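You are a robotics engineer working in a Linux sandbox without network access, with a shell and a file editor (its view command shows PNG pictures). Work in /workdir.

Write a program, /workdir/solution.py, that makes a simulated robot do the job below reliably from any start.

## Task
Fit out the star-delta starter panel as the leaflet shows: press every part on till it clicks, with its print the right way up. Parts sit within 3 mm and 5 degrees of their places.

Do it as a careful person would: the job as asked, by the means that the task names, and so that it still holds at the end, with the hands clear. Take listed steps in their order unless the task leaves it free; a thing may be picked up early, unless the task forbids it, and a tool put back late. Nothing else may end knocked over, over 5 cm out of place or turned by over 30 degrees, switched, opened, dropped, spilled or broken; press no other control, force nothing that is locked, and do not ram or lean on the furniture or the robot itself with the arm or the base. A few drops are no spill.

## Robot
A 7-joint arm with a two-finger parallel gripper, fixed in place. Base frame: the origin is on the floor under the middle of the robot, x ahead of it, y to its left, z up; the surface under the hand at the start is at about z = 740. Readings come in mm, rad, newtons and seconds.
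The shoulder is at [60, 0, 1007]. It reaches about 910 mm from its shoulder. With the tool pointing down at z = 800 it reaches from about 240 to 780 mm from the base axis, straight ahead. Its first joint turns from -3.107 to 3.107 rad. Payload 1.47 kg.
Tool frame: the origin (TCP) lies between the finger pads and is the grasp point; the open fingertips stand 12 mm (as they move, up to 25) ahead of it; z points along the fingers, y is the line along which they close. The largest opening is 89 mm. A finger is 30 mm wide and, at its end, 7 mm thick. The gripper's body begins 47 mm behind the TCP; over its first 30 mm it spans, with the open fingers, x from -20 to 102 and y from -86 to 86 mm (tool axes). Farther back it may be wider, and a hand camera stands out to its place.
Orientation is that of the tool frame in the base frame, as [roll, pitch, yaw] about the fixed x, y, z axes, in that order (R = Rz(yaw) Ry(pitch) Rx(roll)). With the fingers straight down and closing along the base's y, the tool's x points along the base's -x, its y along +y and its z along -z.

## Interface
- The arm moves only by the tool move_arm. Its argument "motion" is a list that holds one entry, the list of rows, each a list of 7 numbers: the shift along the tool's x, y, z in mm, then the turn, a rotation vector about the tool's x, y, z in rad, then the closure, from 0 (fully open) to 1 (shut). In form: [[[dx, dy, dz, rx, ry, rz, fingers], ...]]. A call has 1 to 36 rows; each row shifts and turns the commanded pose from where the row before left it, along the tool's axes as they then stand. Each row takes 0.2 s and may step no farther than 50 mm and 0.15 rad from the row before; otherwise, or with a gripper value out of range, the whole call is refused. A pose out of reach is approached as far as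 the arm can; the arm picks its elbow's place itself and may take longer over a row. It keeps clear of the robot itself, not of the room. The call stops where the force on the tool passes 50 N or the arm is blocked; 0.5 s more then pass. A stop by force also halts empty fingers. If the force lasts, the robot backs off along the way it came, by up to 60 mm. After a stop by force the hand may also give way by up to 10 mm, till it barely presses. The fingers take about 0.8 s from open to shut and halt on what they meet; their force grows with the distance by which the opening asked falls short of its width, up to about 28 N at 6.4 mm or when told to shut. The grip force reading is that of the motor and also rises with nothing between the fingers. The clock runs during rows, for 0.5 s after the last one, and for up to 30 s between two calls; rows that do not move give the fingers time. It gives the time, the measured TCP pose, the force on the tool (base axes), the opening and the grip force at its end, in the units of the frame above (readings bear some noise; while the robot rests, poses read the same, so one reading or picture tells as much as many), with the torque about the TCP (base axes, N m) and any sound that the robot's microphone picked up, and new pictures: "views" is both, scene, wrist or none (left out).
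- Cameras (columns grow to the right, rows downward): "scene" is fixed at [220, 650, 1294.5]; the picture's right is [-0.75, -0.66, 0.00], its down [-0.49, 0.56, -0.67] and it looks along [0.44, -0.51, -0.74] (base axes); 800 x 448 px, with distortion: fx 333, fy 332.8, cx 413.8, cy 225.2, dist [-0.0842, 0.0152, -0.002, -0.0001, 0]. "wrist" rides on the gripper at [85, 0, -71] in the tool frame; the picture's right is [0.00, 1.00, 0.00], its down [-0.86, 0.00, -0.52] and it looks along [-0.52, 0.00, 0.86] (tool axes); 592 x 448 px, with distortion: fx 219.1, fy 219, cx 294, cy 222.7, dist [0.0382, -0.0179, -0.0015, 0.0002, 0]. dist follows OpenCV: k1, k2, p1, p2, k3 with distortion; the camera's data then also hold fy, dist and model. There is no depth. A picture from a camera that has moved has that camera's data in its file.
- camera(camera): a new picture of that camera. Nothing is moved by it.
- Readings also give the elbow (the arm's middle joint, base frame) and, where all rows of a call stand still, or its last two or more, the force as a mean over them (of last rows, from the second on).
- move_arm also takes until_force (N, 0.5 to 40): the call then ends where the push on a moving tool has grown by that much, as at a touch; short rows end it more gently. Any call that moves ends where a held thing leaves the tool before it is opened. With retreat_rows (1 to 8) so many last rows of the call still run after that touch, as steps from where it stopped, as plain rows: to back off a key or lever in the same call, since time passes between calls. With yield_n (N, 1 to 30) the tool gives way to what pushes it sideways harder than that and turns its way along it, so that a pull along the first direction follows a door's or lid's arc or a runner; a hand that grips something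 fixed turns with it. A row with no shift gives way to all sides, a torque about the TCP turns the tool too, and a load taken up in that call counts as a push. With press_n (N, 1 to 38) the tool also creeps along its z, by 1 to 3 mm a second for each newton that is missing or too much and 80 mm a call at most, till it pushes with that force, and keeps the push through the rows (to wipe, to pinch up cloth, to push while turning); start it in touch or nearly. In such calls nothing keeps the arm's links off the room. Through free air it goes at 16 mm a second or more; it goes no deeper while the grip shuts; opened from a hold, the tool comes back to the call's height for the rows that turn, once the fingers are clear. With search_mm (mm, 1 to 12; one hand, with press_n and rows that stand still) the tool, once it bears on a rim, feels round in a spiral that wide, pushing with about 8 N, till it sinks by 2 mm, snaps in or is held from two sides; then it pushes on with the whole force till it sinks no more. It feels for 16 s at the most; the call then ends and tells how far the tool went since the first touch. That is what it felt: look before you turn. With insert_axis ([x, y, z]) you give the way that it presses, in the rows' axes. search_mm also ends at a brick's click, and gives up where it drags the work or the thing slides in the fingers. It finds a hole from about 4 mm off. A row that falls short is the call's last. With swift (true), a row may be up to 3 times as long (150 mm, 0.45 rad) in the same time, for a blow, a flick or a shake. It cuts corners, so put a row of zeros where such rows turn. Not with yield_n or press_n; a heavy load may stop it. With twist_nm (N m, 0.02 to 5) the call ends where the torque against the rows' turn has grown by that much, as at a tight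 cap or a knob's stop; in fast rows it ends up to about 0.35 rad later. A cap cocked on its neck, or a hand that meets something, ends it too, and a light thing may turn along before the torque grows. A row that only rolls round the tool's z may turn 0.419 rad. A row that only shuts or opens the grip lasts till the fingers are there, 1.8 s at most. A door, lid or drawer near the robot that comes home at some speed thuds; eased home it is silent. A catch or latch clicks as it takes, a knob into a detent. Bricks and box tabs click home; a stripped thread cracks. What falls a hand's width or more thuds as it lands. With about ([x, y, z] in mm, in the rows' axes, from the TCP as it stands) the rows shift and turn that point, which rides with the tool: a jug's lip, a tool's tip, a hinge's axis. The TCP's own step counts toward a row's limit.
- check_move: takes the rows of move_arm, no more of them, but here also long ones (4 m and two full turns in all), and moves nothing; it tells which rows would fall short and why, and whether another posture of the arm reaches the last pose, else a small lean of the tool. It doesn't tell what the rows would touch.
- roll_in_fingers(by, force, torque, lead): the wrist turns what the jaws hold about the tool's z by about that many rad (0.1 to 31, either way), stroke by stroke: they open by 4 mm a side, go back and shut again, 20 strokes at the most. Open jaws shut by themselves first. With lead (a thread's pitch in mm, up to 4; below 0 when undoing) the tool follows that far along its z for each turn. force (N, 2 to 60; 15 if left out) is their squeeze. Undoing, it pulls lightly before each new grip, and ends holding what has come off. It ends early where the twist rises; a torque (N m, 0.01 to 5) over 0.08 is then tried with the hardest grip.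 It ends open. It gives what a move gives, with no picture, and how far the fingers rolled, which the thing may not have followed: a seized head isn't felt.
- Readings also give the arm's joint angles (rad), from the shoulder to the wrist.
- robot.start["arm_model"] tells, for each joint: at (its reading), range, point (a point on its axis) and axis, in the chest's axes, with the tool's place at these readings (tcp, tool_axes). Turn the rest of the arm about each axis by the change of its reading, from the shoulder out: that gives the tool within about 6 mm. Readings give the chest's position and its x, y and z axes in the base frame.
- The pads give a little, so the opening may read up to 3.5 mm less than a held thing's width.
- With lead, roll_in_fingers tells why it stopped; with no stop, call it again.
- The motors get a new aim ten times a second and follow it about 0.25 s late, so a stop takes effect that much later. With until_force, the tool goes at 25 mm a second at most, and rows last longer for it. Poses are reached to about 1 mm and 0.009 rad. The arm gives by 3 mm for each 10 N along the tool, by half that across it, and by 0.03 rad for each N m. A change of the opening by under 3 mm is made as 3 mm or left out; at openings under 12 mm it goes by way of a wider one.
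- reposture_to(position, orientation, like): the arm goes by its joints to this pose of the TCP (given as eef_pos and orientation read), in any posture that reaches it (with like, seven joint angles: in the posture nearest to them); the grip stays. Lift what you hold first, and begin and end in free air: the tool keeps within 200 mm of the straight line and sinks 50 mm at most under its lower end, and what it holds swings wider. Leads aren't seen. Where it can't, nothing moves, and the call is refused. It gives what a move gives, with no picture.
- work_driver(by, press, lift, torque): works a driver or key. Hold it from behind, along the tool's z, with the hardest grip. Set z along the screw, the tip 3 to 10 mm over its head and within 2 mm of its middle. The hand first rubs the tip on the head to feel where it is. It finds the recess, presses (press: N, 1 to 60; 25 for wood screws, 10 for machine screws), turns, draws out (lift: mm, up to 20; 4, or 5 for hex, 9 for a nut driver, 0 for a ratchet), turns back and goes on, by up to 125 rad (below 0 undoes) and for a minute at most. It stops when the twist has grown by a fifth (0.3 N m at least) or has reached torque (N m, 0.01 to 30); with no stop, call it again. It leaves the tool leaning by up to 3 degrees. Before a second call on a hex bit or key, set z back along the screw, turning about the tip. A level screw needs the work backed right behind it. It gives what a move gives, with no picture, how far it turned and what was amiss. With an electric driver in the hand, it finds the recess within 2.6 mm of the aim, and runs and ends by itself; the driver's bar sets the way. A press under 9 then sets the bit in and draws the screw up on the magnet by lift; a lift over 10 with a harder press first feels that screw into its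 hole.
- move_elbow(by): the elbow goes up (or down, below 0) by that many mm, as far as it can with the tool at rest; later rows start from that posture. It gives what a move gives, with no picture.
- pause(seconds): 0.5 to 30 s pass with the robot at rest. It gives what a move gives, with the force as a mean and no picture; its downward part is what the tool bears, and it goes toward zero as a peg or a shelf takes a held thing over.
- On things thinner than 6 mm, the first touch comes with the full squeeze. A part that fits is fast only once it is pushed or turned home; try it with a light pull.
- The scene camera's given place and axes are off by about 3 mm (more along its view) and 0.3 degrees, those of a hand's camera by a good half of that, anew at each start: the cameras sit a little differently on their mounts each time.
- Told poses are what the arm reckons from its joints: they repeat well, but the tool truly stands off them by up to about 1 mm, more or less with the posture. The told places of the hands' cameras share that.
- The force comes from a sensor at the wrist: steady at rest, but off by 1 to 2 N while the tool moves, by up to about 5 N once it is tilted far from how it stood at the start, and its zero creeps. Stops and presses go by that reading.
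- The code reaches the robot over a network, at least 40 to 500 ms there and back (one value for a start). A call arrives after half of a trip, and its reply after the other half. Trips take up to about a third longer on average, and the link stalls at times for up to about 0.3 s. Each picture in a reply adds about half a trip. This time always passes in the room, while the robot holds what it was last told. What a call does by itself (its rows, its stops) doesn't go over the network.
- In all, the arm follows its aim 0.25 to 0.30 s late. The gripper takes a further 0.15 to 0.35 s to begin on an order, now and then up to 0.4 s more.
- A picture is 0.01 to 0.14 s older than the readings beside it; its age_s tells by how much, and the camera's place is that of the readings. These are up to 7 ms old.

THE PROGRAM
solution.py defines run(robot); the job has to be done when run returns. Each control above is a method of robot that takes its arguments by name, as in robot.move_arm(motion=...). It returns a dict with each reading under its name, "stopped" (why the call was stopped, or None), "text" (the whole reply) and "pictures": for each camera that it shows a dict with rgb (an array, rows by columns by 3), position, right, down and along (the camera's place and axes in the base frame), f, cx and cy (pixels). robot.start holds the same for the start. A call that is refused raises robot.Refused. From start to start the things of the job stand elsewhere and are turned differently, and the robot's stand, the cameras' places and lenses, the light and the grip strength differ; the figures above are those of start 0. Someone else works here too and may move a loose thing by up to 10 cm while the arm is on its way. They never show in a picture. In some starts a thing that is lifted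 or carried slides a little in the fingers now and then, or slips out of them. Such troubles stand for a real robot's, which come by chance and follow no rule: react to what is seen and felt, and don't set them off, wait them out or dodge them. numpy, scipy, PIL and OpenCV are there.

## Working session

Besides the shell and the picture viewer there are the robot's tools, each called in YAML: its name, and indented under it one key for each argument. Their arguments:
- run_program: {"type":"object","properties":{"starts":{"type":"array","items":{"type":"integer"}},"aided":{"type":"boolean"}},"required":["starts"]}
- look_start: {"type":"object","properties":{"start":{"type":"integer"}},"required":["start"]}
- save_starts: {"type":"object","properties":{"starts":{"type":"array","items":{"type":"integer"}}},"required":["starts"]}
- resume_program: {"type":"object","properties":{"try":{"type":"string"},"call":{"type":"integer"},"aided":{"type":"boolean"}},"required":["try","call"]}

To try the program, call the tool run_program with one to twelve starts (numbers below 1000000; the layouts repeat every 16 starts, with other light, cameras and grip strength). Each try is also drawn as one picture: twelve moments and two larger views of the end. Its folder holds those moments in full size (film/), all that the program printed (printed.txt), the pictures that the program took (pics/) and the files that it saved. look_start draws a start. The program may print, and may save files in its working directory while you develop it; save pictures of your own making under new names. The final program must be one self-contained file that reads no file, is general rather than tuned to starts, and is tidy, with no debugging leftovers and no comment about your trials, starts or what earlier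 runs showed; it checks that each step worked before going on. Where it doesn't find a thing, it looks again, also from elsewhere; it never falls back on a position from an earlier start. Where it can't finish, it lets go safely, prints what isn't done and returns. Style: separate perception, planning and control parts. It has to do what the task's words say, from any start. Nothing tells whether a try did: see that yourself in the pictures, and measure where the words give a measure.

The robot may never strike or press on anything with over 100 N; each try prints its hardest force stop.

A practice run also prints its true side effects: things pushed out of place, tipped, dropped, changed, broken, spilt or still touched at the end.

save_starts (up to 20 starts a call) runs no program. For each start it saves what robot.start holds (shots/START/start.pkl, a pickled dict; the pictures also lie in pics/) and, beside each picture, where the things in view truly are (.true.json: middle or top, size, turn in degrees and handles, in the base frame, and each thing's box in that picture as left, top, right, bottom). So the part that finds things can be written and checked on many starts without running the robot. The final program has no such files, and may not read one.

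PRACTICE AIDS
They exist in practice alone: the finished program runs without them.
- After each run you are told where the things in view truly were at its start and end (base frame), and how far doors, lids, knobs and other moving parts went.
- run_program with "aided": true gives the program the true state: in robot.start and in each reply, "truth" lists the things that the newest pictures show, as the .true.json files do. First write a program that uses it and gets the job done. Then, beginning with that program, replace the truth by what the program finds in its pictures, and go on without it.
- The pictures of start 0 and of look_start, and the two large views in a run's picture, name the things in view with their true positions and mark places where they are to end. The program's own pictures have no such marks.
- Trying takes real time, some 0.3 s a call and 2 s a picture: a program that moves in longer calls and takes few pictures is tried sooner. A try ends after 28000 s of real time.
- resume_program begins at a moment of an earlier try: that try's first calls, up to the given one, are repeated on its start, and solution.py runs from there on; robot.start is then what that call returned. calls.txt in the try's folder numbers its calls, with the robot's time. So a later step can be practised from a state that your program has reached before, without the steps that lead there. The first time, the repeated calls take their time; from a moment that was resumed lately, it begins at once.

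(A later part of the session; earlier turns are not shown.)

```bash
cd /workdir && cat src/70_fitter.py
```

```text
# ======================================================================
# Control: the job
# ======================================================================

MOVES_PER_PART = 20
LOW_HOVER = 18.0
NEARLY_HOME = 3.2
PRESS_FORCES = (14, 21, 28, 34, 38)


class Fitter:
    def __init__(self, robot):
        self.arm = Arm(robot)
        self.scene = Scene()
        self.planner = Planner(Chain(robot.start), self.scene)
        self.hold = None

    # ---- looking

    def look(self):
        picture = self.arm.picture()
        return self.scene.view(picture, self.arm.tool, self.arm.gap)

    def look_from(self, tools):
        views = []
        for tool in tools:
            with contextlib.suppress(Mishap):
                self.travel(tool)
                views.append(self.look())
        return views

    def survey(self, round_index):
        return self.look_from(survey_poses(round_index, 1 if self.arm.tool[1, 3] > 0 else -1))

    def take_stock(self):
        """Finds the panel and the parts. Tells whether the panel was found."""
        for round_index in range(3):
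            views = self.survey(round_index)
            if self.scene.find_fixtures(views):
                close = self.look_from(panel_lookouts(self.scene.panel, 170))
                self.scene.calibrate(views_of(self.scene.panel.pose[:3, 3], views) + close, views + close)
                self.scene.find_lost(views + close)
                if self.scene.lost:
                    self.scene.find_lost(self.survey(round_index + 1) + views + close)
                return True
        return False

    def search(self, wanted):
        """Looks for lost parts where they were last seen, and for the wanted one all over the bench."""
        self.arm.opening = FULL_OPENING if self.scene.lost else self.arm.opening
        for part in self.scene.lost:
            if part.pose is None and part.last_seen is not None:
                self.scene.find_lost(self.look_from(lookouts(part.last_seen)))
                part.last_seen = None
        for round_index in (1, 2, 0):
            if wanted.pose is None:
                self.scene.find_lost(self.survey(round_index))

    def start_afresh(self, round_index):
        """Finds all loose parts anew."""
        self.arm.opening = FULL_OPENING
        views = self.survey(round_index)
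        for part in self.scene.loose:
            part.forget()
        self.scene.find_lost(views)

    # ---- moving

    def go(self, goals, **options):
        """A move of the arm, after which a held part has to be still there."""
        arrived = self.arm.move(goals, **options)
        self.check_hold()
        return arrived

    def travel(self, goal):
        """Brings the tool to a pose through free air, and takes a picture there."""
        arm, hold = self.arm, self.hold
        boxes = hold.boxes if hold else np.concatenate([hand_boxes(arm.opening), hand_boxes(round(arm.gap))])
        room = self.planner.room(without=hold and hold.part)
        route = self.planner.route(arm.joints, goal, boxes, room)
        if route is None:
            raise Mishap("there is no free way")
        poses, joints = route
        arrived = self.go(poses, rest=2, picture=True)
        if arm.reply["stopped"]:
            self.rise(30)
            raise Mishap("the arm was stopped")
        if not arrived or np.abs(arm.joints - joints).max() > 0.5:
            lift, joints = self.planner.swing(arm.joints, goal, boxes, room)
            if joints is not None:
                self.rise(lift)
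                if arm.swing(raised(goal, lift), joints) or arrived:
                    self.check_hold()
                    arrived = self.go([goal], rest=2, picture=True)
        if not arrived:
            raise Mishap("a pose is out of reach")

    def rise(self, height):
        if height > 0:
            self.go([raised(self.arm.aim, height)], step=30)

    def height_over(self, tool):
        return self.arm.tool[2, 3] - tool[2, 3]

    def lower(self, goal, force, step=5.0, picture=False):
        """Goes gently to a pose, till the tool meets a force. Gives the height by which it stayed above the pose."""
        self.go([goal], step=step, rest=1, picture=picture, until_force=force)
        return self.height_over(goal)

    def check_hold(self):
        """Notes when the held part has left the fingers, or when they have come to hold it elsewhere."""
        arm, hold = self.arm, self.hold
        if hold is None or abs(arm.gap - hold.width) < 3:
            return
        arm.move([], rest=4)
        if arm.gap > 5:
            hold.width, hold.mounts = round(arm.gap), False
            hold.opening = min(hold.width + 2 * FINGER_PLAY, FULL_OPENING)
            return
        self.hold = None
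        hold.part.pose = arm.tool @ inverse(hold.frame)
        hold.part.forget()
        self.rise(BENCH_Z + 170 - arm.tool[2, 3])
        raise Mishap(f"the {hold.part.name} slipped out")

    def let_go(self):
        hold, self.hold = self.hold, None
        self.arm.set_opening(hold.opening)

    # ---- taking a part

    def pick(self, part):
        """Takes the part, or one that is in its way."""
        hold = self.planner.next_hold(part)
        if hold is None:
            part.forget()
            raise Mishap(f"there is no way to take the {part.name}")
        if self.hover(hold):
            self.grip(hold)

    def hover(self, hold):
        """Looks at a part from above the planned hold. Tells whether that plan still stands."""
        part, scene = hold.part, self.scene
        planned, lost = part.pose @ hold.frame, len(scene.lost)
        self.arm.opening = hold.opening
        with self.planner.shunning(planned):
            self.travel(raised(planned, HOVER))
        view = self.look()
        scene.review(view, part)
        if len(scene.lost) > lost:
            raise Mishap("a part is no longer where it was")
        if hold.mounts and part.lettering:
            if scene.read_print(view, part):
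                return False
            if part.print_votes < CLEAR_PRINT and not self.planner.is_shunned(planned[None]).any():
                self.planner.shun(planned)
                return False
        return displacement(part.shape, part.pose, planned @ inverse(hold.frame)) < 12 \
            and self.planner.is_clear(hold, part.pose)

    def grip(self, hold):
        """Comes down on a part, shuts the fingers, checks how it sits in them, and lifts it."""
        arm, part = self.arm, hold.part
        tool = part.pose @ hold.frame
        arm.move([raised(tool, HOVER - 10)])
        if self.lower(tool, 8) < 2.5:
            arm.set_opening(0, picture=True)
            if abs(arm.gap - hold.width) < (3 if hold.square else 0.3 * hold.width):
                if self.confirm_grip(hold) or self.planner.is_shunned(tool[None]).any():
                    self.hold = hold
                    self.rise(HOVER)
                    return
            arm.set_opening(hold.opening)
        self.planner.shun(tool)
        self.rise(HOVER - self.height_over(tool))
        raise Mishap(f"the fingers missed the {part.name}")

    def confirm_grip(self, hold):
        """Notes how the part sits in the shut fingers. Tells whether the picture shows it there."""
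        view, part = self.look(), hold.part
        frame = self.scene.refit(view, part)
        if frame is not None and displacement(part.shape, part.pose, frame) > SAME_PLACE:
            part.pose = frame
        hold.settle(view.tool, self.arm.gap)
        part.pose = view.tool @ inverse(hold.frame)
        hold.landmarks = Landmarks(view, part, self.scene.obstacles(without=part))
        return frame is not None

    def inspect_hold(self):
        """Takes a picture, and follows any slide of the part in the fingers."""
        view, hold = self.look(), self.hold
        view.expect(self.scene.obstacles(without=hold.part))
        slide = hold.landmarks.follow(view, 1.2 if hold.mounts else 2.5)
        if slide is not None:
            hold.frame = hold.frame @ inverse(slide)
        hold.part.pose = view.tool @ inverse(hold.frame)
        return view

    # ---- putting it down

    def set_down(self, insist=False):
        """Puts the held part on a free spot of the bench."""
        hold = self.hold
        self.inspect_hold()
        place = self.planner.place_for(hold)
        if place is None:
            raise Mishap(f"there is no room for the {hold.part.name}")
        planned = place @ hold.frame
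        with self.planner.shunning(planned):
            self.travel(raised(planned, HOVER))
            self.inspect_hold()
            tool = place @ hold.frame
            if turn_angle(tool, planned) > 0.08 or not self.planner.is_clear(hold, place):
                if not insist and not np.allclose(tool, planned):
                    return
            self.go([raised(tool, HOVER - 10)])
            if self.lower(raised(tool, 10), 5) > 3 and not insist:
                self.rise(HOVER - self.height_over(tool))
                raise Mishap(f"something is under the {hold.part.name}")
        self.lower(raised(tool, -12), 2.5, 1.5)
        hold.part.pose = resting(hold.part.shape, place[:3, :3], carry(place, hold.part.shape.middle))
        self.let_go()
        self.rise(HOVER)

    def free_hand(self):
        """Lets go of a held part: on a free spot, or else gently on what is below it."""
        for insist in (False, False, True):
            with contextlib.suppress(Mishap):
                if self.hold:
                    self.set_down(insist)
        with contextlib.suppress(Mishap):
            if self.hold:
                self.lower(raised(self.arm.aim, BENCH_Z - self.arm.aim[2, 3]), 4)
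                self.hold.part.forget()
                self.let_go()
                self.rise(HOVER)

    # ---- mounting it

    def line_up(self):
        """Looks at the held part and its seat together. Gives the tool's pose at the seat, if the hold will do."""
        view, hold = self.inspect_hold(), self.hold
        if self.scene.read_print(view, hold.part):
            hold.frame, hold.mounts = HALF_TURN @ hold.frame, False
        if hold.mounts and hold.for_mounting and self.planner.is_clear(hold, hold.part.place):
            return self.scene.place_as_seen(view, hold.part) @ hold.frame
        return None

    def insert(self):
        """Brings the held part to its seat and presses it on. If that fails, it is to be taken anew."""
        hold, part = self.hold, self.hold.part
        hold.mounts = False
        with self.planner.shunning(part.place @ hold.frame):
            self.travel(raised(part.place @ hold.frame, HOVER))
        hold.mounts = abs(self.arm.gap - part.width) < 3
        tool = self.line_up()
        if tool is not None:
            self.go([raised(tool, HOVER - 3)])
        for jam_force in (21, 28, 28):
            if tool is None:
                break
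            self.lower(raised(tool, LOW_HOVER), 6, picture=True)
            tool = self.line_up()
            if tool is None:
                break
            self.go([raised(tool, max(LOW_HOVER - 4, self.height_over(tool) - 4))], step=8, rest=1)
            self.lower(raised(tool, -6), 4, 2.5)
            clicked = self.press_home(tool, jam_force)
            if clicked or part.plugged and self.height_over(tool) < NEARLY_HOME:
                self.let_go()
                part.pose = part.place
                part.mounted = clicked or self.press_top(part, tool)
                self.rise(HOVER + 15)
                if not part.mounted:
                    raise Mishap(f"the {part.name} did not click")
                part.berth = 0.3
                return
            self.go([raised(self.arm.aim, LOW_HOVER)], step=6)
        hold.mounts = False
        self.rise(HOVER - self.height_over(part.place @ hold.frame))

    def press_home(self, tool, jam_force):
        """Presses ever harder, giving way to the sides, and tells whether it clicked.

        tool is the pose that ends at the seat. Well above it the part is jammed, and gets jam_force at most.
        """
        arm, clicks = self.arm, self.arm.clicks
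        arm.press(8, yield_n=1)
        if self.hold and arm.clicks == clicks and self.height_over(tool) > NEARLY_HOME:
            arm.press(10, search_mm=4)
        for force in PRESS_FORCES:
            height = self.height_over(tool)
            if arm.clicks > clicks or height > NEARLY_HOME and force > jam_force:
                break
            if self.hold and self.hold.part.plugged and height < -2:
                break
            arm.press(force, yield_n=2)
        arm.ease_off()
        if arm.clicks > clicks:
            return True
        self.check_hold()
        return False

    def press_top(self, part, grip):
        """Presses a plug-in part that stands in its socket with the fingertips, on the rim of its top."""
        gap = part.width - 18
        tool = part.place @ pointing_down((0, 0, part.rim_height + tip_reach(gap)),
                                          np.pi * (grip[:3, 0] @ part.place[:3, 0] < 0))
        self.rise(12 - self.height_over(tool))
        self.arm.opening = gap
        self.go([raised(tool, 12)], rest=5)
        self.lower(raised(tool, -3), 4, 2.5)
        return self.press_home(tool, 28)

    # ---- the steps

    def step(self, part):
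        """Does one thing toward mounting a part."""
        if self.hold is None:
            self.pick(part)
        if self.hold and self.hold.mounts:
            self.insert()
        elif self.hold:
            self.set_down()

    def mount(self, part):
        """Works on a part till it is mounted, or can't be found, or has had its share of tries."""
        mishaps = 0
        for _ in range(MOVES_PER_PART):
            if self.hold is None:
                self.search(part)
            if part.mounted or part.pose is None:
                break
            try:
                self.step(part)
            except Mishap as mishap:
                print(f"Trying again: {mishap}.")
                mishaps += 1
                if mishaps % 4 == 0:
                    self.free_hand()
                    self.start_afresh(mishaps // 4)
        self.free_hand()

    def fetch_cornered_parts(self):
        """Moves the parts that the hand could not get at once the panel is full."""
        for part in self.scene.parts:
            for _ in range(3):
                if part.pose is None or not self.planner.would_be_cut_off(part):
                    break
                hold = self.planner.hold_to_move(part, part.middle)
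                with contextlib.suppress(Mishap):
                    if hold and self.hover(hold):
                        self.grip(hold)
                self.free_hand()
                self.search(part)

    def fit_out(self):
        """Does the job, and gives what is left undone."""
        if not self.take_stock():
            return ["the panel was not found"]
        self.fetch_cornered_parts()
        for part in self.scene.parts:
            if not part.plugged or part.host.mounted:
                self.mount(part)
        self.arm.opening = FULL_OPENING
        faults = self.scene.faults(self.look_from(panel_lookouts(self.scene.panel, 230)))
        return [f"the {part.name} {faults.get(part, 'is not mounted')}"
                for part in self.scene.parts if part in faults or not part.mounted]


def run(robot):
    undone = Fitter(robot).fit_out()
    print(f"Not done: {'; '.join(undone)}." if undone else "All parts are mounted.")
```

```bash
cd /workdir && cat src/60_arm.py && cat dev/tail.py
```

```text
# ======================================================================
# Control: the arm
# ======================================================================

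ROWS_PER_CALL = 36
GIVE_PER_NEWTON = 0.42


class Mishap(Exception):
    """A step did not go as planned."""


class Arm:
    """The robot, commanded by tool poses in the base frame. aim is the pose that it was last told."""

    def __init__(self, robot):
        self.robot = robot
        self.opening = FULL_OPENING
        self.clicks = 0
        self.offset, self.normal, self.pull = np.zeros(3), np.diag([0, 0, 0, 0.03, 0.03, 0.03]), np.zeros(6)
        self._read(robot.start)
        self.aim = self.tool

    def _read(self, reply):
        self.reply = reply
        rotation, position = Rotation.from_euler("xyz", reply["orientation"]).as_matrix(), np.array(reply["eef_pos"])
        if "wrist" in reply.get("pictures", {}):
            self._learn_offset(rotation, reply["pictures"]["wrist"]["position"] - position)
        self.tool = pose(rotation, position + self.offset)
        self.joints = np.array(reply["joint angles"], float)
        self.gap = float(reply["finger_gap"])
        sounds = [line for line in reply.get("text", "").splitlines() if line.startswith("heard")]
        self.clicks += any(word in line for line in sounds for word in ("snap", "click"))

    def _learn_offset(self, rotation, to_camera):
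        """Fits the steady offset of the tool's readings against the told places of its camera, which rides on it."""
        rows = np.c_[rotation, np.eye(3)]
        self.normal, self.pull = self.normal + rows.T @ rows, self.pull + rows.T @ to_camera
        self.offset = np.linalg.solve(self.normal, self.pull)[3:]

    def _row(self, start, end):
        step = inverse(start) @ end
        return [*map(float, step[:3, 3]), *map(float, turn_vector(step)), 1 - self.opening / FULL_OPENING]

    def move(self, goals, step=48.0, rest=0, picture=False, **options):
        """Goes straight from pose to pose, then rests for some rows. Tells whether it got to the last pose."""
        poses = [self.aim]
        for goal in goals:
            poses += between(poses[-1], goal, step, 0.145)
        poses += poses[-1:] * rest
        rows = [self._row(*pair) for pair in itertools.pairwise(poses)]
        for first in range(0, len(rows), ROWS_PER_CALL):
            last = min(first + ROWS_PER_CALL, len(rows))
            if picture and last == len(rows):
                options["views"] = "wrist"
            try:
                self._read(self.robot.move_arm(motion=[rows[first:last]], **options))
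            except self.robot.Refused as refusal:
                raise Mishap(f"a move was refused: {refusal}") from refusal
            if self.reply["stopped"] or "out of reach" in self.reply["text"]:
                self.aim = self.tool
                return False
            aim = poses[last]
            astray = np.linalg.norm((aim - self.tool)[:3, 3]) > 1.5 or turn_angle(aim, self.tool) > 0.012
            self.aim = blend(aim, self.tool, 1.0 if astray else 0.4)
        return True

    def press(self, force, **options):
        """Pushes along the fingers with a force."""
        if self.move([], rest=6, press_n=force, **options):
            self.aim = self.tool @ shift(z=GIVE_PER_NEWTON * force)

    def ease_off(self):
        self.move([self.tool], step=6)

    def set_opening(self, opening, picture=False):
        self.opening = float(opening)
        self.move([], rest=1, picture=picture)

    def swing(self, goal, joints):
        """Goes by the joints to a pose and posture. Tells whether it got there."""
        orientation = Rotation.from_matrix(goal[:3, :3]).as_euler("xyz")
        try:
            self._read(self.robot.reposture_to(position=(goal[:3, 3] - self.offset).tolist(),
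                                               orientation=orientation.tolist(), like=joints.tolist()))
        except self.robot.Refused:
            return False
        self.aim = self.tool
        return not self.reply["stopped"]

    def picture(self):
        """The hand camera's picture with the arm at rest."""
        if "wrist" not in self.reply.get("pictures", {}) or self.reply.get("stopped"):
            self.move([], rest=1, picture=True)
        return self.reply["pictures"]["wrist"]


# ---------------- DEV TAIL (logging only) ----------------
import pickle as _pk, time as _tm, traceback as _tb, builtins as _bi, os as _os
np.set_printoptions(precision=2,suppress=True,linewidth=200)
class _G: f=None; n=0; t=0; ev=[]; T0=0
def _log(*a): _bi.print(f'#{_G.n} {_G.t:.0f}s',*a,file=_G.f,flush=True)
def print(*a):
    _log('PRINT',*a)
    if str(a[0]).startswith(('All','Not')): _bi.print(*a)
def _six(T): return np.r_[T[:3,3],np.degrees(turn_vector(T))]
class _Rob:
    def __init__(s,r):
        s.r=r; s.start=r.start; s.Refused=r.Refused; s.out=open('replies.pkl','wb'); _pk.dump(('start',{},r.start),s.out)
    def __getattr__(s,name):
        def call(**k):
            try: r=getattr(s.r,name)(**k)
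            except s.r.Refused as e: _log('REFUSED',name,e); _pk.dump((name,k,str(e)),s.out); s.out.flush(); raise
            _G.n+=1; _G.t=r.get('time_s',_G.t); q=dict(r); q['n']=_G.n; q['pictures']={c:{a:b for a,b in p.items() if a!='rgb'} for c,p in r.get('pictures',{}).items()}
            _pk.dump((name,k,q),s.out); s.out.flush()
            keys=('stops so far','time_s','eef_pos','orientation','ft_force','mean force','moment','finger_gap','grasp_force','joint angles','elbow','chest','joints allow','picture','wrist','scene')
            ex=[l[:110] for l in r['text'].split('\n') if l and not l.startswith(keys)]
            _log('   ',name[:4],len(k.get('motion',[[]])[0]),{a:b for a,b in k.items() if a in('until_force','press_n','search_mm')} or '',r.get('eef_pos'),'F',r.get('ft_force'),'g',r.get('finger_gap'),*ex)
            return r
        return call
def _wrap(cls,name,before=None,after=None):
    f=getattr(cls,name)
    def g(s,*a,**k):
        b=before(s,*a,**k) if before else None; r=f(s,*a,**k)
        if after: after(s,b,r,*a,**k)
        return r
    setattr(cls,name,g)
_tilt=lambda T:int(round(np.degrees(np.arccos(np.clip(-T[2,2],-1,1)))))
def _ev(*a): _pk.dump((_G.n,*a),_G.evf); _G.evf.flush()
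_wrap(Fitter,'hover',lambda s,h:_log('TAKE',h.part.name,'MOUNT' if h.mounts else f'up{h.up}','w',h.width,'axis',np.abs(h.frame[:3,1]).argmax(),'tilt',_tilt(h.part.pose@h.frame),'at',h.part.middle.round()),lambda s,b,r,h:r or _log('REPLAN'))
_wrap(Fitter,'set_down',lambda s,*a:_log('SETDOWN',s.hold.part.name,*a))
_wrap(Fitter,'insert',lambda s:_log('INSERT',s.hold.part.name))
_wrap(Fitter,'press_top',lambda s,*a:_log('PRESSTOP'))
_wrap(Fitter,'start_afresh',lambda s,*a:_log('AFRESH'))
class _P: rows=[]; tool=None
def _pb(s,tool,*a): _P.rows=['touch %.1f'%s.height_over(tool)]; _P.tool=tool
_wrap(Arm,'press',None,lambda s,b,r,f,**k:_P.rows.append('%s%d:%.1f'%('S' if 'search_mm' in k else '',f,s.tool[2,3]-_P.tool[2,3])))
_wrap(Fitter,'press_home',_pb,lambda s,b,r,tool,*a,**k:(_log('PRESSED',s.hold.part.name if s.hold else 'top',r,*_P.rows,'off',(inverse(s.scene.panel.pose)[:3,:3]@(s.arm.tool-tool)[:3,3]).round(1),np.degrees(inverse(s.scene.panel.pose)[:3,:3]@turn_vector(s.arm.tool@inverse(tool))).round(1)),_ev('pressed',r,tool,s.arm.tool)))
_wrap(Fitter,'take_stock',None,lambda s,b,r:(_log('STOCK mount',_six(s.scene.mount),'panel',_six(s.scene.panel.pose),'lost',[p.name for p in s.scene.lost]),_ev('stock',s.scene.mount,s.scene.panel.pose,[p.pose for p in s.scene.parts],[s.scene.bench.shape.size,s.scene.bench.pose,s.scene.leaflet[0].pose])))
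_wrap(Scene,'find_lost',lambda s,v:list(s.lost),lambda s,b,r,v:(len(b)<9 and _log('FIND',[(p.name,None if p.pose is None else (p.middle.round().tolist(),p.pose[2,:3].round(1).tolist())) for p in b]),_ev('find',[(p.pose,p.mounted) for p in s.parts],[p in b for p in s.parts],len(v))))
class _F: last=None; rows=[]
_fw=fit_widely
def fit_widely(*a):
    r=_fw(*a); _F.last=r; return r
def _rfb(s,view,part): _F.last=None; return part.pose
def _rf(s,T,r,view,p):
    _ev('refit',s.parts.index(p),T,_F.last,r)
    if _F.last is None: _F.rows.append((p,p.name+' hidden',0)); return
    d=displacement(p.shape,T,_F.last[0]); _F.rows.append((p,'%s q%.2f d%.1f%s'%(p.name,_F.last[1],d,'' if r else ' BAD'),not r or d>5))
_wrap(Scene,'refit',_rfb,_rf)
def _rv(s,b,r,view,target):
    _log('REVIEW',*[t+(' GONE' if p.pose is None else '')+';' for p,t,odd in _F.rows if odd or p is target]); _F.rows=[]; _ev('review',[(p.pose,p.mounted) for p in s.parts])
_wrap(Scene,'review',lambda s,v,p:_F.rows.clear(),_rv)
_wrap(Hold,'settle',lambda s,*a:s.frame,lambda s,b,r,*a:(_log('GRIP',_F.rows[-1][1],'err',_six(inverse(b)@s.frame)[[0,2,4]].round(1)),_ev('grip',s.part.name,s.frame)))
def _gs(s,b,r,view,part,grip):
    _F.seen='hidden' if _F.last is None else 'q%.2f %s'%(_F.last[1],_six(inverse(r)@grip)[[0,2,4]].round(1)); _ev('seen',s.parts.index(part),grip,r)
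_wrap(Scene,'grip_as_seen',lambda *a:setattr(_F,'last',None),_gs)
_wrap(Scene,'slide',None,lambda s,b,r,view,part,former:_log('SLID' if r is not None else 'INHAND',part.name,_F.seen))
_wrap(Scene,'place_as_seen',None,lambda s,b,r,view,part:(_log('HOST',_six(inverse(part.place)@r)),_ev('host',s.parts.index(part),r)))
_wrap(Scene,'read_print',lambda s,v,p:(p.print_votes,p.pose),lambda s,b,r,v,p:p.lettering and (_log('INK',p.name,'%.2f'%((-1 if r else 1)*p.print_votes-b[0]),'FLIP' if r else ''),_ev('ink',s.parts.index(p),b[1])))
_wrap(Planner,'swing',None,lambda s,b,r,joints,*a:_log('SWING',r[0],None if r[1] is None else r[1]-joints))
_run=run
def run(robot):
    _G.f=open('log.txt','w'); _G.evf=open('events.pkl','wb'); _G.T0=_tm.time()
    try: _run(_Rob(robot))
    except Exception: _log(_tb.format_exc()); _bi.print(_tb.format_exc()[-600:])
    _log('END real %.0f cpu %.0f'%(_tm.time()-_G.T0,_tm.process_time()))
```

```bash
cd /workdir && cat src/28_state.py src/27_slide.py src/26_print.py src/48_lookouts.py src/16_parts.py
```

```text
# ======================================================================
# Perception: what is known of the bench
# ======================================================================

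# How far a pose may be off, as shifts and turns: for a part that may lean
# on something, and for the panel as the hand camera sees it.
LEANING = np.array([3.0, 3.0, 2.0, 0.06, 0.06, 0.1])
AS_SEEN = np.array([2.0, 2.0, 1.0, 0.003, 0.003, 0.006])
HALF_TURN = turn(Z * np.pi)
FAIR_FIT, GOOD_FIT = 0.45, 0.66
SAME_PLACE = 4.0
CLEAR_PRINT = 0.25
REVIEW_RANGE = 190.0


class Scene:
    def __init__(self):
        self.mount, self.gain = np.eye(4), np.ones(3)
        self.bench, self.leaflet = None, []
        self.panel = Thing("panel", panel_shape(), berth=1.0)
        self.parts = list_parts(self.panel)

    @property
    def loose(self):
        return [part for part in self.parts if part.pose is not None and not part.mounted]

    @property
    def lost(self):
        return [part for part in self.parts if part.pose is None]

    def obstacles(self, without=None):
        return [thing for thing in (self.panel, *self.leaflet, *self.parts)
                if thing.pose is not None and thing is not without]

    def background(self, without=None):
        return [self.bench, *self.obstacles(without)]

    def view(self, picture, tool, opening):
        view = View(picture, tool, opening, self.mount, self.gain)
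        self.gain = view.gain
        return view

    def find_fixtures(self, views):
        """Finds the bench, the panel and the leaflet. Tells whether they were seen."""
        self.bench = find_bench(views)
        if self.bench is None:
            return False
        for view in views:
            view.expect([self.bench])
        self.panel.pose = find_panel(self.panel.shape, views)
        if self.panel.pose is None:
            return False
        self.calibrate(views, views)
        if fit_edges(self.panel.shape, self.panel.pose, views)[1] < 0.65:
            self.panel.pose = None
            return False
        self.leaflet = find_leaflet(self.panel, views)
        return True

    def calibrate(self, panel_views, views):
        self.mount = fit_mount(self.panel, panel_views, self.mount)
        for view in views:
            view.set_mount(self.mount)
            view.expect([self.bench, self.panel])

    def find_lost(self, views):
        while self.lost and find_parts(self.lost, self.background(), views):
            pass

    def refit(self, view, part):
        """A loose part's pose as a picture has it: the former one if it is hidden, None if it is not there."""
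        view.expect(self.background(without=part))
        if shown_share(part.shape, part.pose, view) < 0.4:
            return part.pose
        frame, quality = fit_widely(part.shape, part.pose, [view], np.eye(3), 14, 0.3, ON_BENCH)
        if self.panel.shape.distance(carry(inverse(self.panel.pose) @ frame, part.shape.face_point)).min() < 1:
            frame, share = fit_edges(part.shape, frame, [view], LEANING, reaches=(3, 2, 2))
            quality = merit(part.shape, frame, share, [view])
        stayed = displacement(part.shape, part.pose, frame) < SAME_PLACE
        return frame if quality > (FAIR_FIT if stayed else GOOD_FIT) else None

    def review(self, view, target):
        """Fits a part and its neighbours anew, and forgets those that are no longer there."""
        point = target.middle
        for part in sorted(self.loose, key=lambda part: np.linalg.norm(part.middle - point)):
            if np.linalg.norm(part.middle - point) > REVIEW_RANGE:
                break
            frame = self.refit(view, part)
            if frame is not None:
                part.pose = frame
            elif part is target or likeness(part.shape, part.pose, view) < 0.3:
                part.forget()

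    def read_print(self, view, part):
        """Adds what a picture tells of a part's print. Turns its pose round, and tells so, if it was mistaken."""
        if part.lettering is None:
            return False
        view.expect(self.obstacles(without=part))
        part.print_votes += print_score(part.lettering, part.pose, view)
        if part.print_votes >= 0:
            return False
        part.pose, part.print_votes = part.pose @ HALF_TURN, -part.print_votes
        return True

    def place_as_seen(self, view, part):
        """A part's place in this picture, so that errors of the arm and the camera drop out."""
        view.expect([other for other in self.parts if other.pose is not None])
        frame, _ = fit_edges(self.panel.shape, self.panel.pose, [view], AS_SEEN, reaches=(3, 2, 2))
        return frame @ inverse(self.panel.pose) @ part.place

    def faults(self, views):
        """What the pictures of the panel show to be wrong with mounted parts."""
        found = {}
        for part in self.parts:
            if not part.mounted:
                continue
            for view in views:
                view.expect(self.background(without=part))
            showing = [view for view in views if shown_share(part.shape, part.pose, view) > 0.2]
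            if showing and max(likeness(part.shape, part.pose, view) for view in showing) < 0.3:
                found[part] = "is not in its place"
            elif part.lettering and sum(print_score(part.lettering, part.pose, view) for view in views) < -CLEAR_PRINT:
                found[part] = "is upside down"
        return found


# ======================================================================
# Perception: slides of a part in the fingers
# ======================================================================

class Landmarks:
    """The edges that a picture shows on a part as it is gripped, as points in the tool frame."""

    def __init__(self, view, part, others):
        view.expect([part])
        depth = np.where(view.depth < view.hand_depth, np.float32(view.depth), np.float32(FAR_AWAY))
        depth = np.where(depth < FAR_AWAY, depth, cv2.erode(depth, np.ones((5, 5), np.uint8)))
        view.expect(others)
        ridges = view.ridges()
        rows, columns = np.nonzero((depth < view.depth) & (np.linalg.norm(ridges, axis=2) > 0.55))
        rows, columns = (indices[::len(indices) // 600 + 1] for indices in (rows, columns))
        rays = np.c_[columns, rows, np.ones(len(rows))] @ np.linalg.inv(view.lens).T
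        camera = inverse(view.tool) @ view.frame
        self.points, self.ridges = carry(camera, rays * depth[rows, columns, None]), ridges[rows, columns]
        self.matrix = view.lens @ inverse(camera)[:3]

    def _pixels(self, points, slides):
        """Where points show after each slide: along the tool's x and z, and about its y through their middle."""
        matrix = np.float32(self.matrix @ shift(*points.mean(0)))
        x, y, z = np.float32(points - points.mean(0)).T
        across, ahead, angle = np.float32(slides).T[..., None]
        x, z = np.cos(angle) * x + np.sin(angle) * z + across, np.cos(angle) * z - np.sin(angle) * x + ahead
        columns, rows, depth = (row[0] * x + row[2] * z + (row[1] * y + row[3]) for row in matrix)
        return columns / depth, rows / depth

    def follow(self, view, tolerance):
        """The slide since the last picture, as a pose change in the tool frame; None unless it passes so many px."""
        shown = view.shows(carry(view.tool, self.points), 4)
        if shown.sum() < 80:
            return None
        points, wanted, ridges = self.points[shown], self.ridges[shown], view.ridges()

        def scores(slides):
            found = (cv2.remap(ridges, *self._pixels(points, batch), cv2.INTER_LINEAR)
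                     for batch in np.array_split(slides, len(slides) // 2000 + 1))
            return np.concatenate([each.reshape(len(each), -1) @ wanted.ravel() for each in found]) / (wanted ** 2).sum()

        still = np.zeros((1, 3))
        if scores(still)[0] > 0.72:
            return None
        slides = mesh(spaced(-14, 14, 0.8), spaced(-10, 20, 0.8), spaced(-0.45, 0.45, 0.05))
        for step in (0.5, 0.25, 0.12, 0.0):
            best = slides[scores(slides).argmax()]
            slides = best + mesh(*[np.arange(-3, 4)] * 3) * step * (1, 1, 0.04)
        way = np.hypot(*np.subtract(self._pixels(points, best[None]), self._pixels(points, still))).mean()
        if scores(best[None])[0] < scores(still)[0] + 0.15 or way < tolerance:
            return None
        change = shift(best[0], 0, best[1]) @ turned_about(np.eye(4), points.mean(0), Y * best[2])
        self.points = carry(change, self.points)
        return change


# ======================================================================
# Perception: which way up a print is
# ======================================================================

def print_score(lettering, frame, view):
    """From about 1 where a print stands as the pose has it, to -1 where it is upside down; 0 if it is hidden."""
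    shown = view.shows(carry(frame, lettering.points), 1)
    shown &= shown[::-1]
    if shown.mean() < 0.7:
        return 0.0
    offsets = mesh(*[np.arange(-1.2, 1.3, 0.4)] * 2, (0,))
    colours = view.colours(view.project(carry(frame, lettering.points[shown] + offsets[:, None])))
    seen, tones = np.sqrt(np.maximum(colours @ (0.6, 0.4, 0), 0)), lettering.tones[shown]
    seen, tones = unit(seen - seen.mean(1, keepdims=True)), unit(tones - tones.mean())
    return float(((seen @ tones).max() - (seen @ tones[::-1]).max()) / (1 - tones @ tones[::-1]))


# ======================================================================
# Planning: where to look from
# ======================================================================

def survey_poses(round_index, side):
    """Two arcs of tool poses high over the bench, begun on the left (1) or right (-1). Each round differs."""
    bearings = side * np.radians(np.arange(90, -91, -30) + (0, 15, -12)[round_index % 3])
    inner, outer = (((400, 0.0), (560, 0.49)), ((320, -0.1), (620, 0.55)), ((450, -0.2), (520, 0.7)))[round_index % 3]
    return [pointing_down((SHOULDER[0] + radius * np.cos(bearing), radius * np.sin(bearing), BENCH_Z + 300),
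                          bearing, tilt)
            for (radius, tilt), arc in ((inner, bearings), (outer, bearings[::-1])) for bearing in arc]


def panel_lookouts(panel, height):
    """Tool poses over the panel, turned both ways as for mounting."""
    return [panel.pose @ pointing_down((x, y, height), heading)
            for heading, places in ((0, ((-70, -50), (50, 30))), (np.pi, ((70, -50), (-50, 30)))) for x, y in places]


def lookouts(point):
    """Tool poses from which the camera sees the bench round a point, from three sides."""
    bearing = bearing_of(point)
    radius = np.clip(radius_of(point), 330, 620)
    middle = (SHOULDER[0] + radius * np.cos(bearing), radius * np.sin(bearing), BENCH_Z + 230)
    return [pointing_down(middle, bearing + side, tilt) for side, tilt in ((-1.3, 0.1), (0, 0.3), (1.3, 0.1))]


# ======================================================================
# The job: the things on the bench, and the leaflet's steps
# ======================================================================

@dataclass(eq=False)
class Thing:
    """Something on the bench. The hand keeps a berth round it."""
    name: str
    shape: Shape
    pose: np.ndarray = None
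    berth: float = 2.5


@dataclass(eq=False)
class Part(Thing):
    """A part to be mounted.

    seat is its place on its host, which is the panel or another part. The
    fingers take it along y with their tips at tip_height. A part with no
    lettering looks the same both ways up.
    """
    step: int = 0
    host: Thing = None
    seat: np.ndarray = None
    tip_height: float = 0.0
    lettering: Lettering = None
    print_votes: float = 0.0
    mounted: bool = False
    last_seen: np.ndarray = None

    def forget(self):
        self.last_seen, self.pose, self.print_votes = self.middle, None, 0.0

    @property
    def plugged(self):
        return isinstance(self.host, Part)

    @property
    def width(self):
        """Its width where the fingers take it for mounting."""
        return 2 * self.shape.solid_high[self.shape.solid_high[:, 2] > self.tip_height + 1, 1].max()

    @property
    def rim_height(self):
        """The height up to which it has that width."""
        return self.shape.solid_high[2 * self.shape.solid_high[:, 1] == self.width, 2].max()

    @property
    def place(self):
        return self.host.pose @ self.seat

    @property
    def middle(self):
        return carry(self.pose, self.shape.middle)

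    @property
    def upright(self):
        return self.pose[2, 2] > 0.99


def list_parts(panel):
    """The parts in the order of the leaflet's steps."""
    def on_rail(name, step, shape, rail, slot, tip_height, lettering=None):
        seat = shift(SLOTS[rail][slot][0], rail, RAIL_TOP - FOOT_HEIGHT)
        return Part(name, shape, step=step, host=panel, seat=seat, tip_height=tip_height, lettering=lettering)

    def plugged(name, shape, host, height, tip_height, lettering):
        return Part(name, shape, step=5, host=host, seat=shift(z=height), tip_height=tip_height, lettering=lettering)

    def breaker(name, width, slot):
        toggle = Lettering(72, ("", width - 8, (-13, -4), -1))
        return on_rail(name, 3, breaker_shape(width), FAR_RAIL, slot, 47, toggle)

    def base(name, step, paint, width, rail, slot):
        label = Lettering(28.5, ("", width - 11, (-17, -13), 1))
        return on_rail(name, step, base_shape(paint, width), rail, slot, 20, label)

    def contactor(name, shape, slot, rating, widths):
        lettering = Lettering(80, (rating, widths[0], (-17.5, -12.3), -1),
                              ("1 L1  3 L2  5 L3  13", widths[1], (14.5, 17.6), -0.8))
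        return on_rail(name, 4, shape, NEAR_RAIL, slot, 54, lettering)

    end_stop = end_stop_shape()
    small = contactor_shape(44.6, GREY, box(BLACK, 13, 9.5, (80, 80)))
    main = contactor("main contactor", contactor_shape(54.5, WHITE, box(BLUE, 23, 14, (80, 86))), 0,
                     "AC-3 25 A", (35, 41.5))
    timer_base = base("timer base", 3, BLACK, 39.7, FAR_RAIL, 2)
    relay_base = base("relay base", 4, BLUE, 29.8, NEAR_RAIL, 4)
    return [
        *[on_rail(f"{colour} terminal block", 2, terminal_shape(paint), FAR_RAIL, 4 + index, 34)
          for index, (colour, paint) in enumerate(TERMINAL_PAINTS.items())],
        on_rail("left end stop", 2, end_stop, FAR_RAIL, 3, 20),
        on_rail("right end stop", 2, end_stop, FAR_RAIL, 8, 20),
        breaker("three-pole breaker", 53.8, 0),
        breaker("control breaker", 18, 1),
        timer_base,
        main,
        contactor("delta contactor", small, 1, "AC-3 12 A", (32.3, 33)),
        contactor("star contactor", small, 2, "AC-3 12 A", (32.3, 33)),
        on_rail("overload relay", 4, overload_shape(), NEAR_RAIL, 3, 45, Lettering(69, ("", 36, (-17, -13), 1))),
        relay_base,
        plugged("plug-in relay", relay_shape(), relay_base, 21, 16,
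                Lettering(42.2, ("RELAY", 18, (0.8, 4.8), -1), ("220 V", 15, (-4.8, -0.8), -0.55))),
        plugged("plug-in timer", timer_shape(), timer_base, 21, 28,
                Lettering(60, ("TIMER  0 - 30 s", 30.5, (-20.6, -17.3), 1))),
        plugged("auxiliary block", auxiliary_shape(), main, 80, 5,
                Lettering(32, ("2 NO + 2 NC", 32.8, (-2.4, 2.4), 1))),
    ]


LEAFLET_LEAN = turn(X * np.radians(54.2))
LEAFLET_SHEET = Shape([box(MIXED, 426, (0, 290), (-2, 2), 0)], edge_step=6, face_count=1000)
LEAFLET_FOOT = Shape([box(MIXED, 426, (0, 190), (0, 2), 0)], edge_step=6)
```

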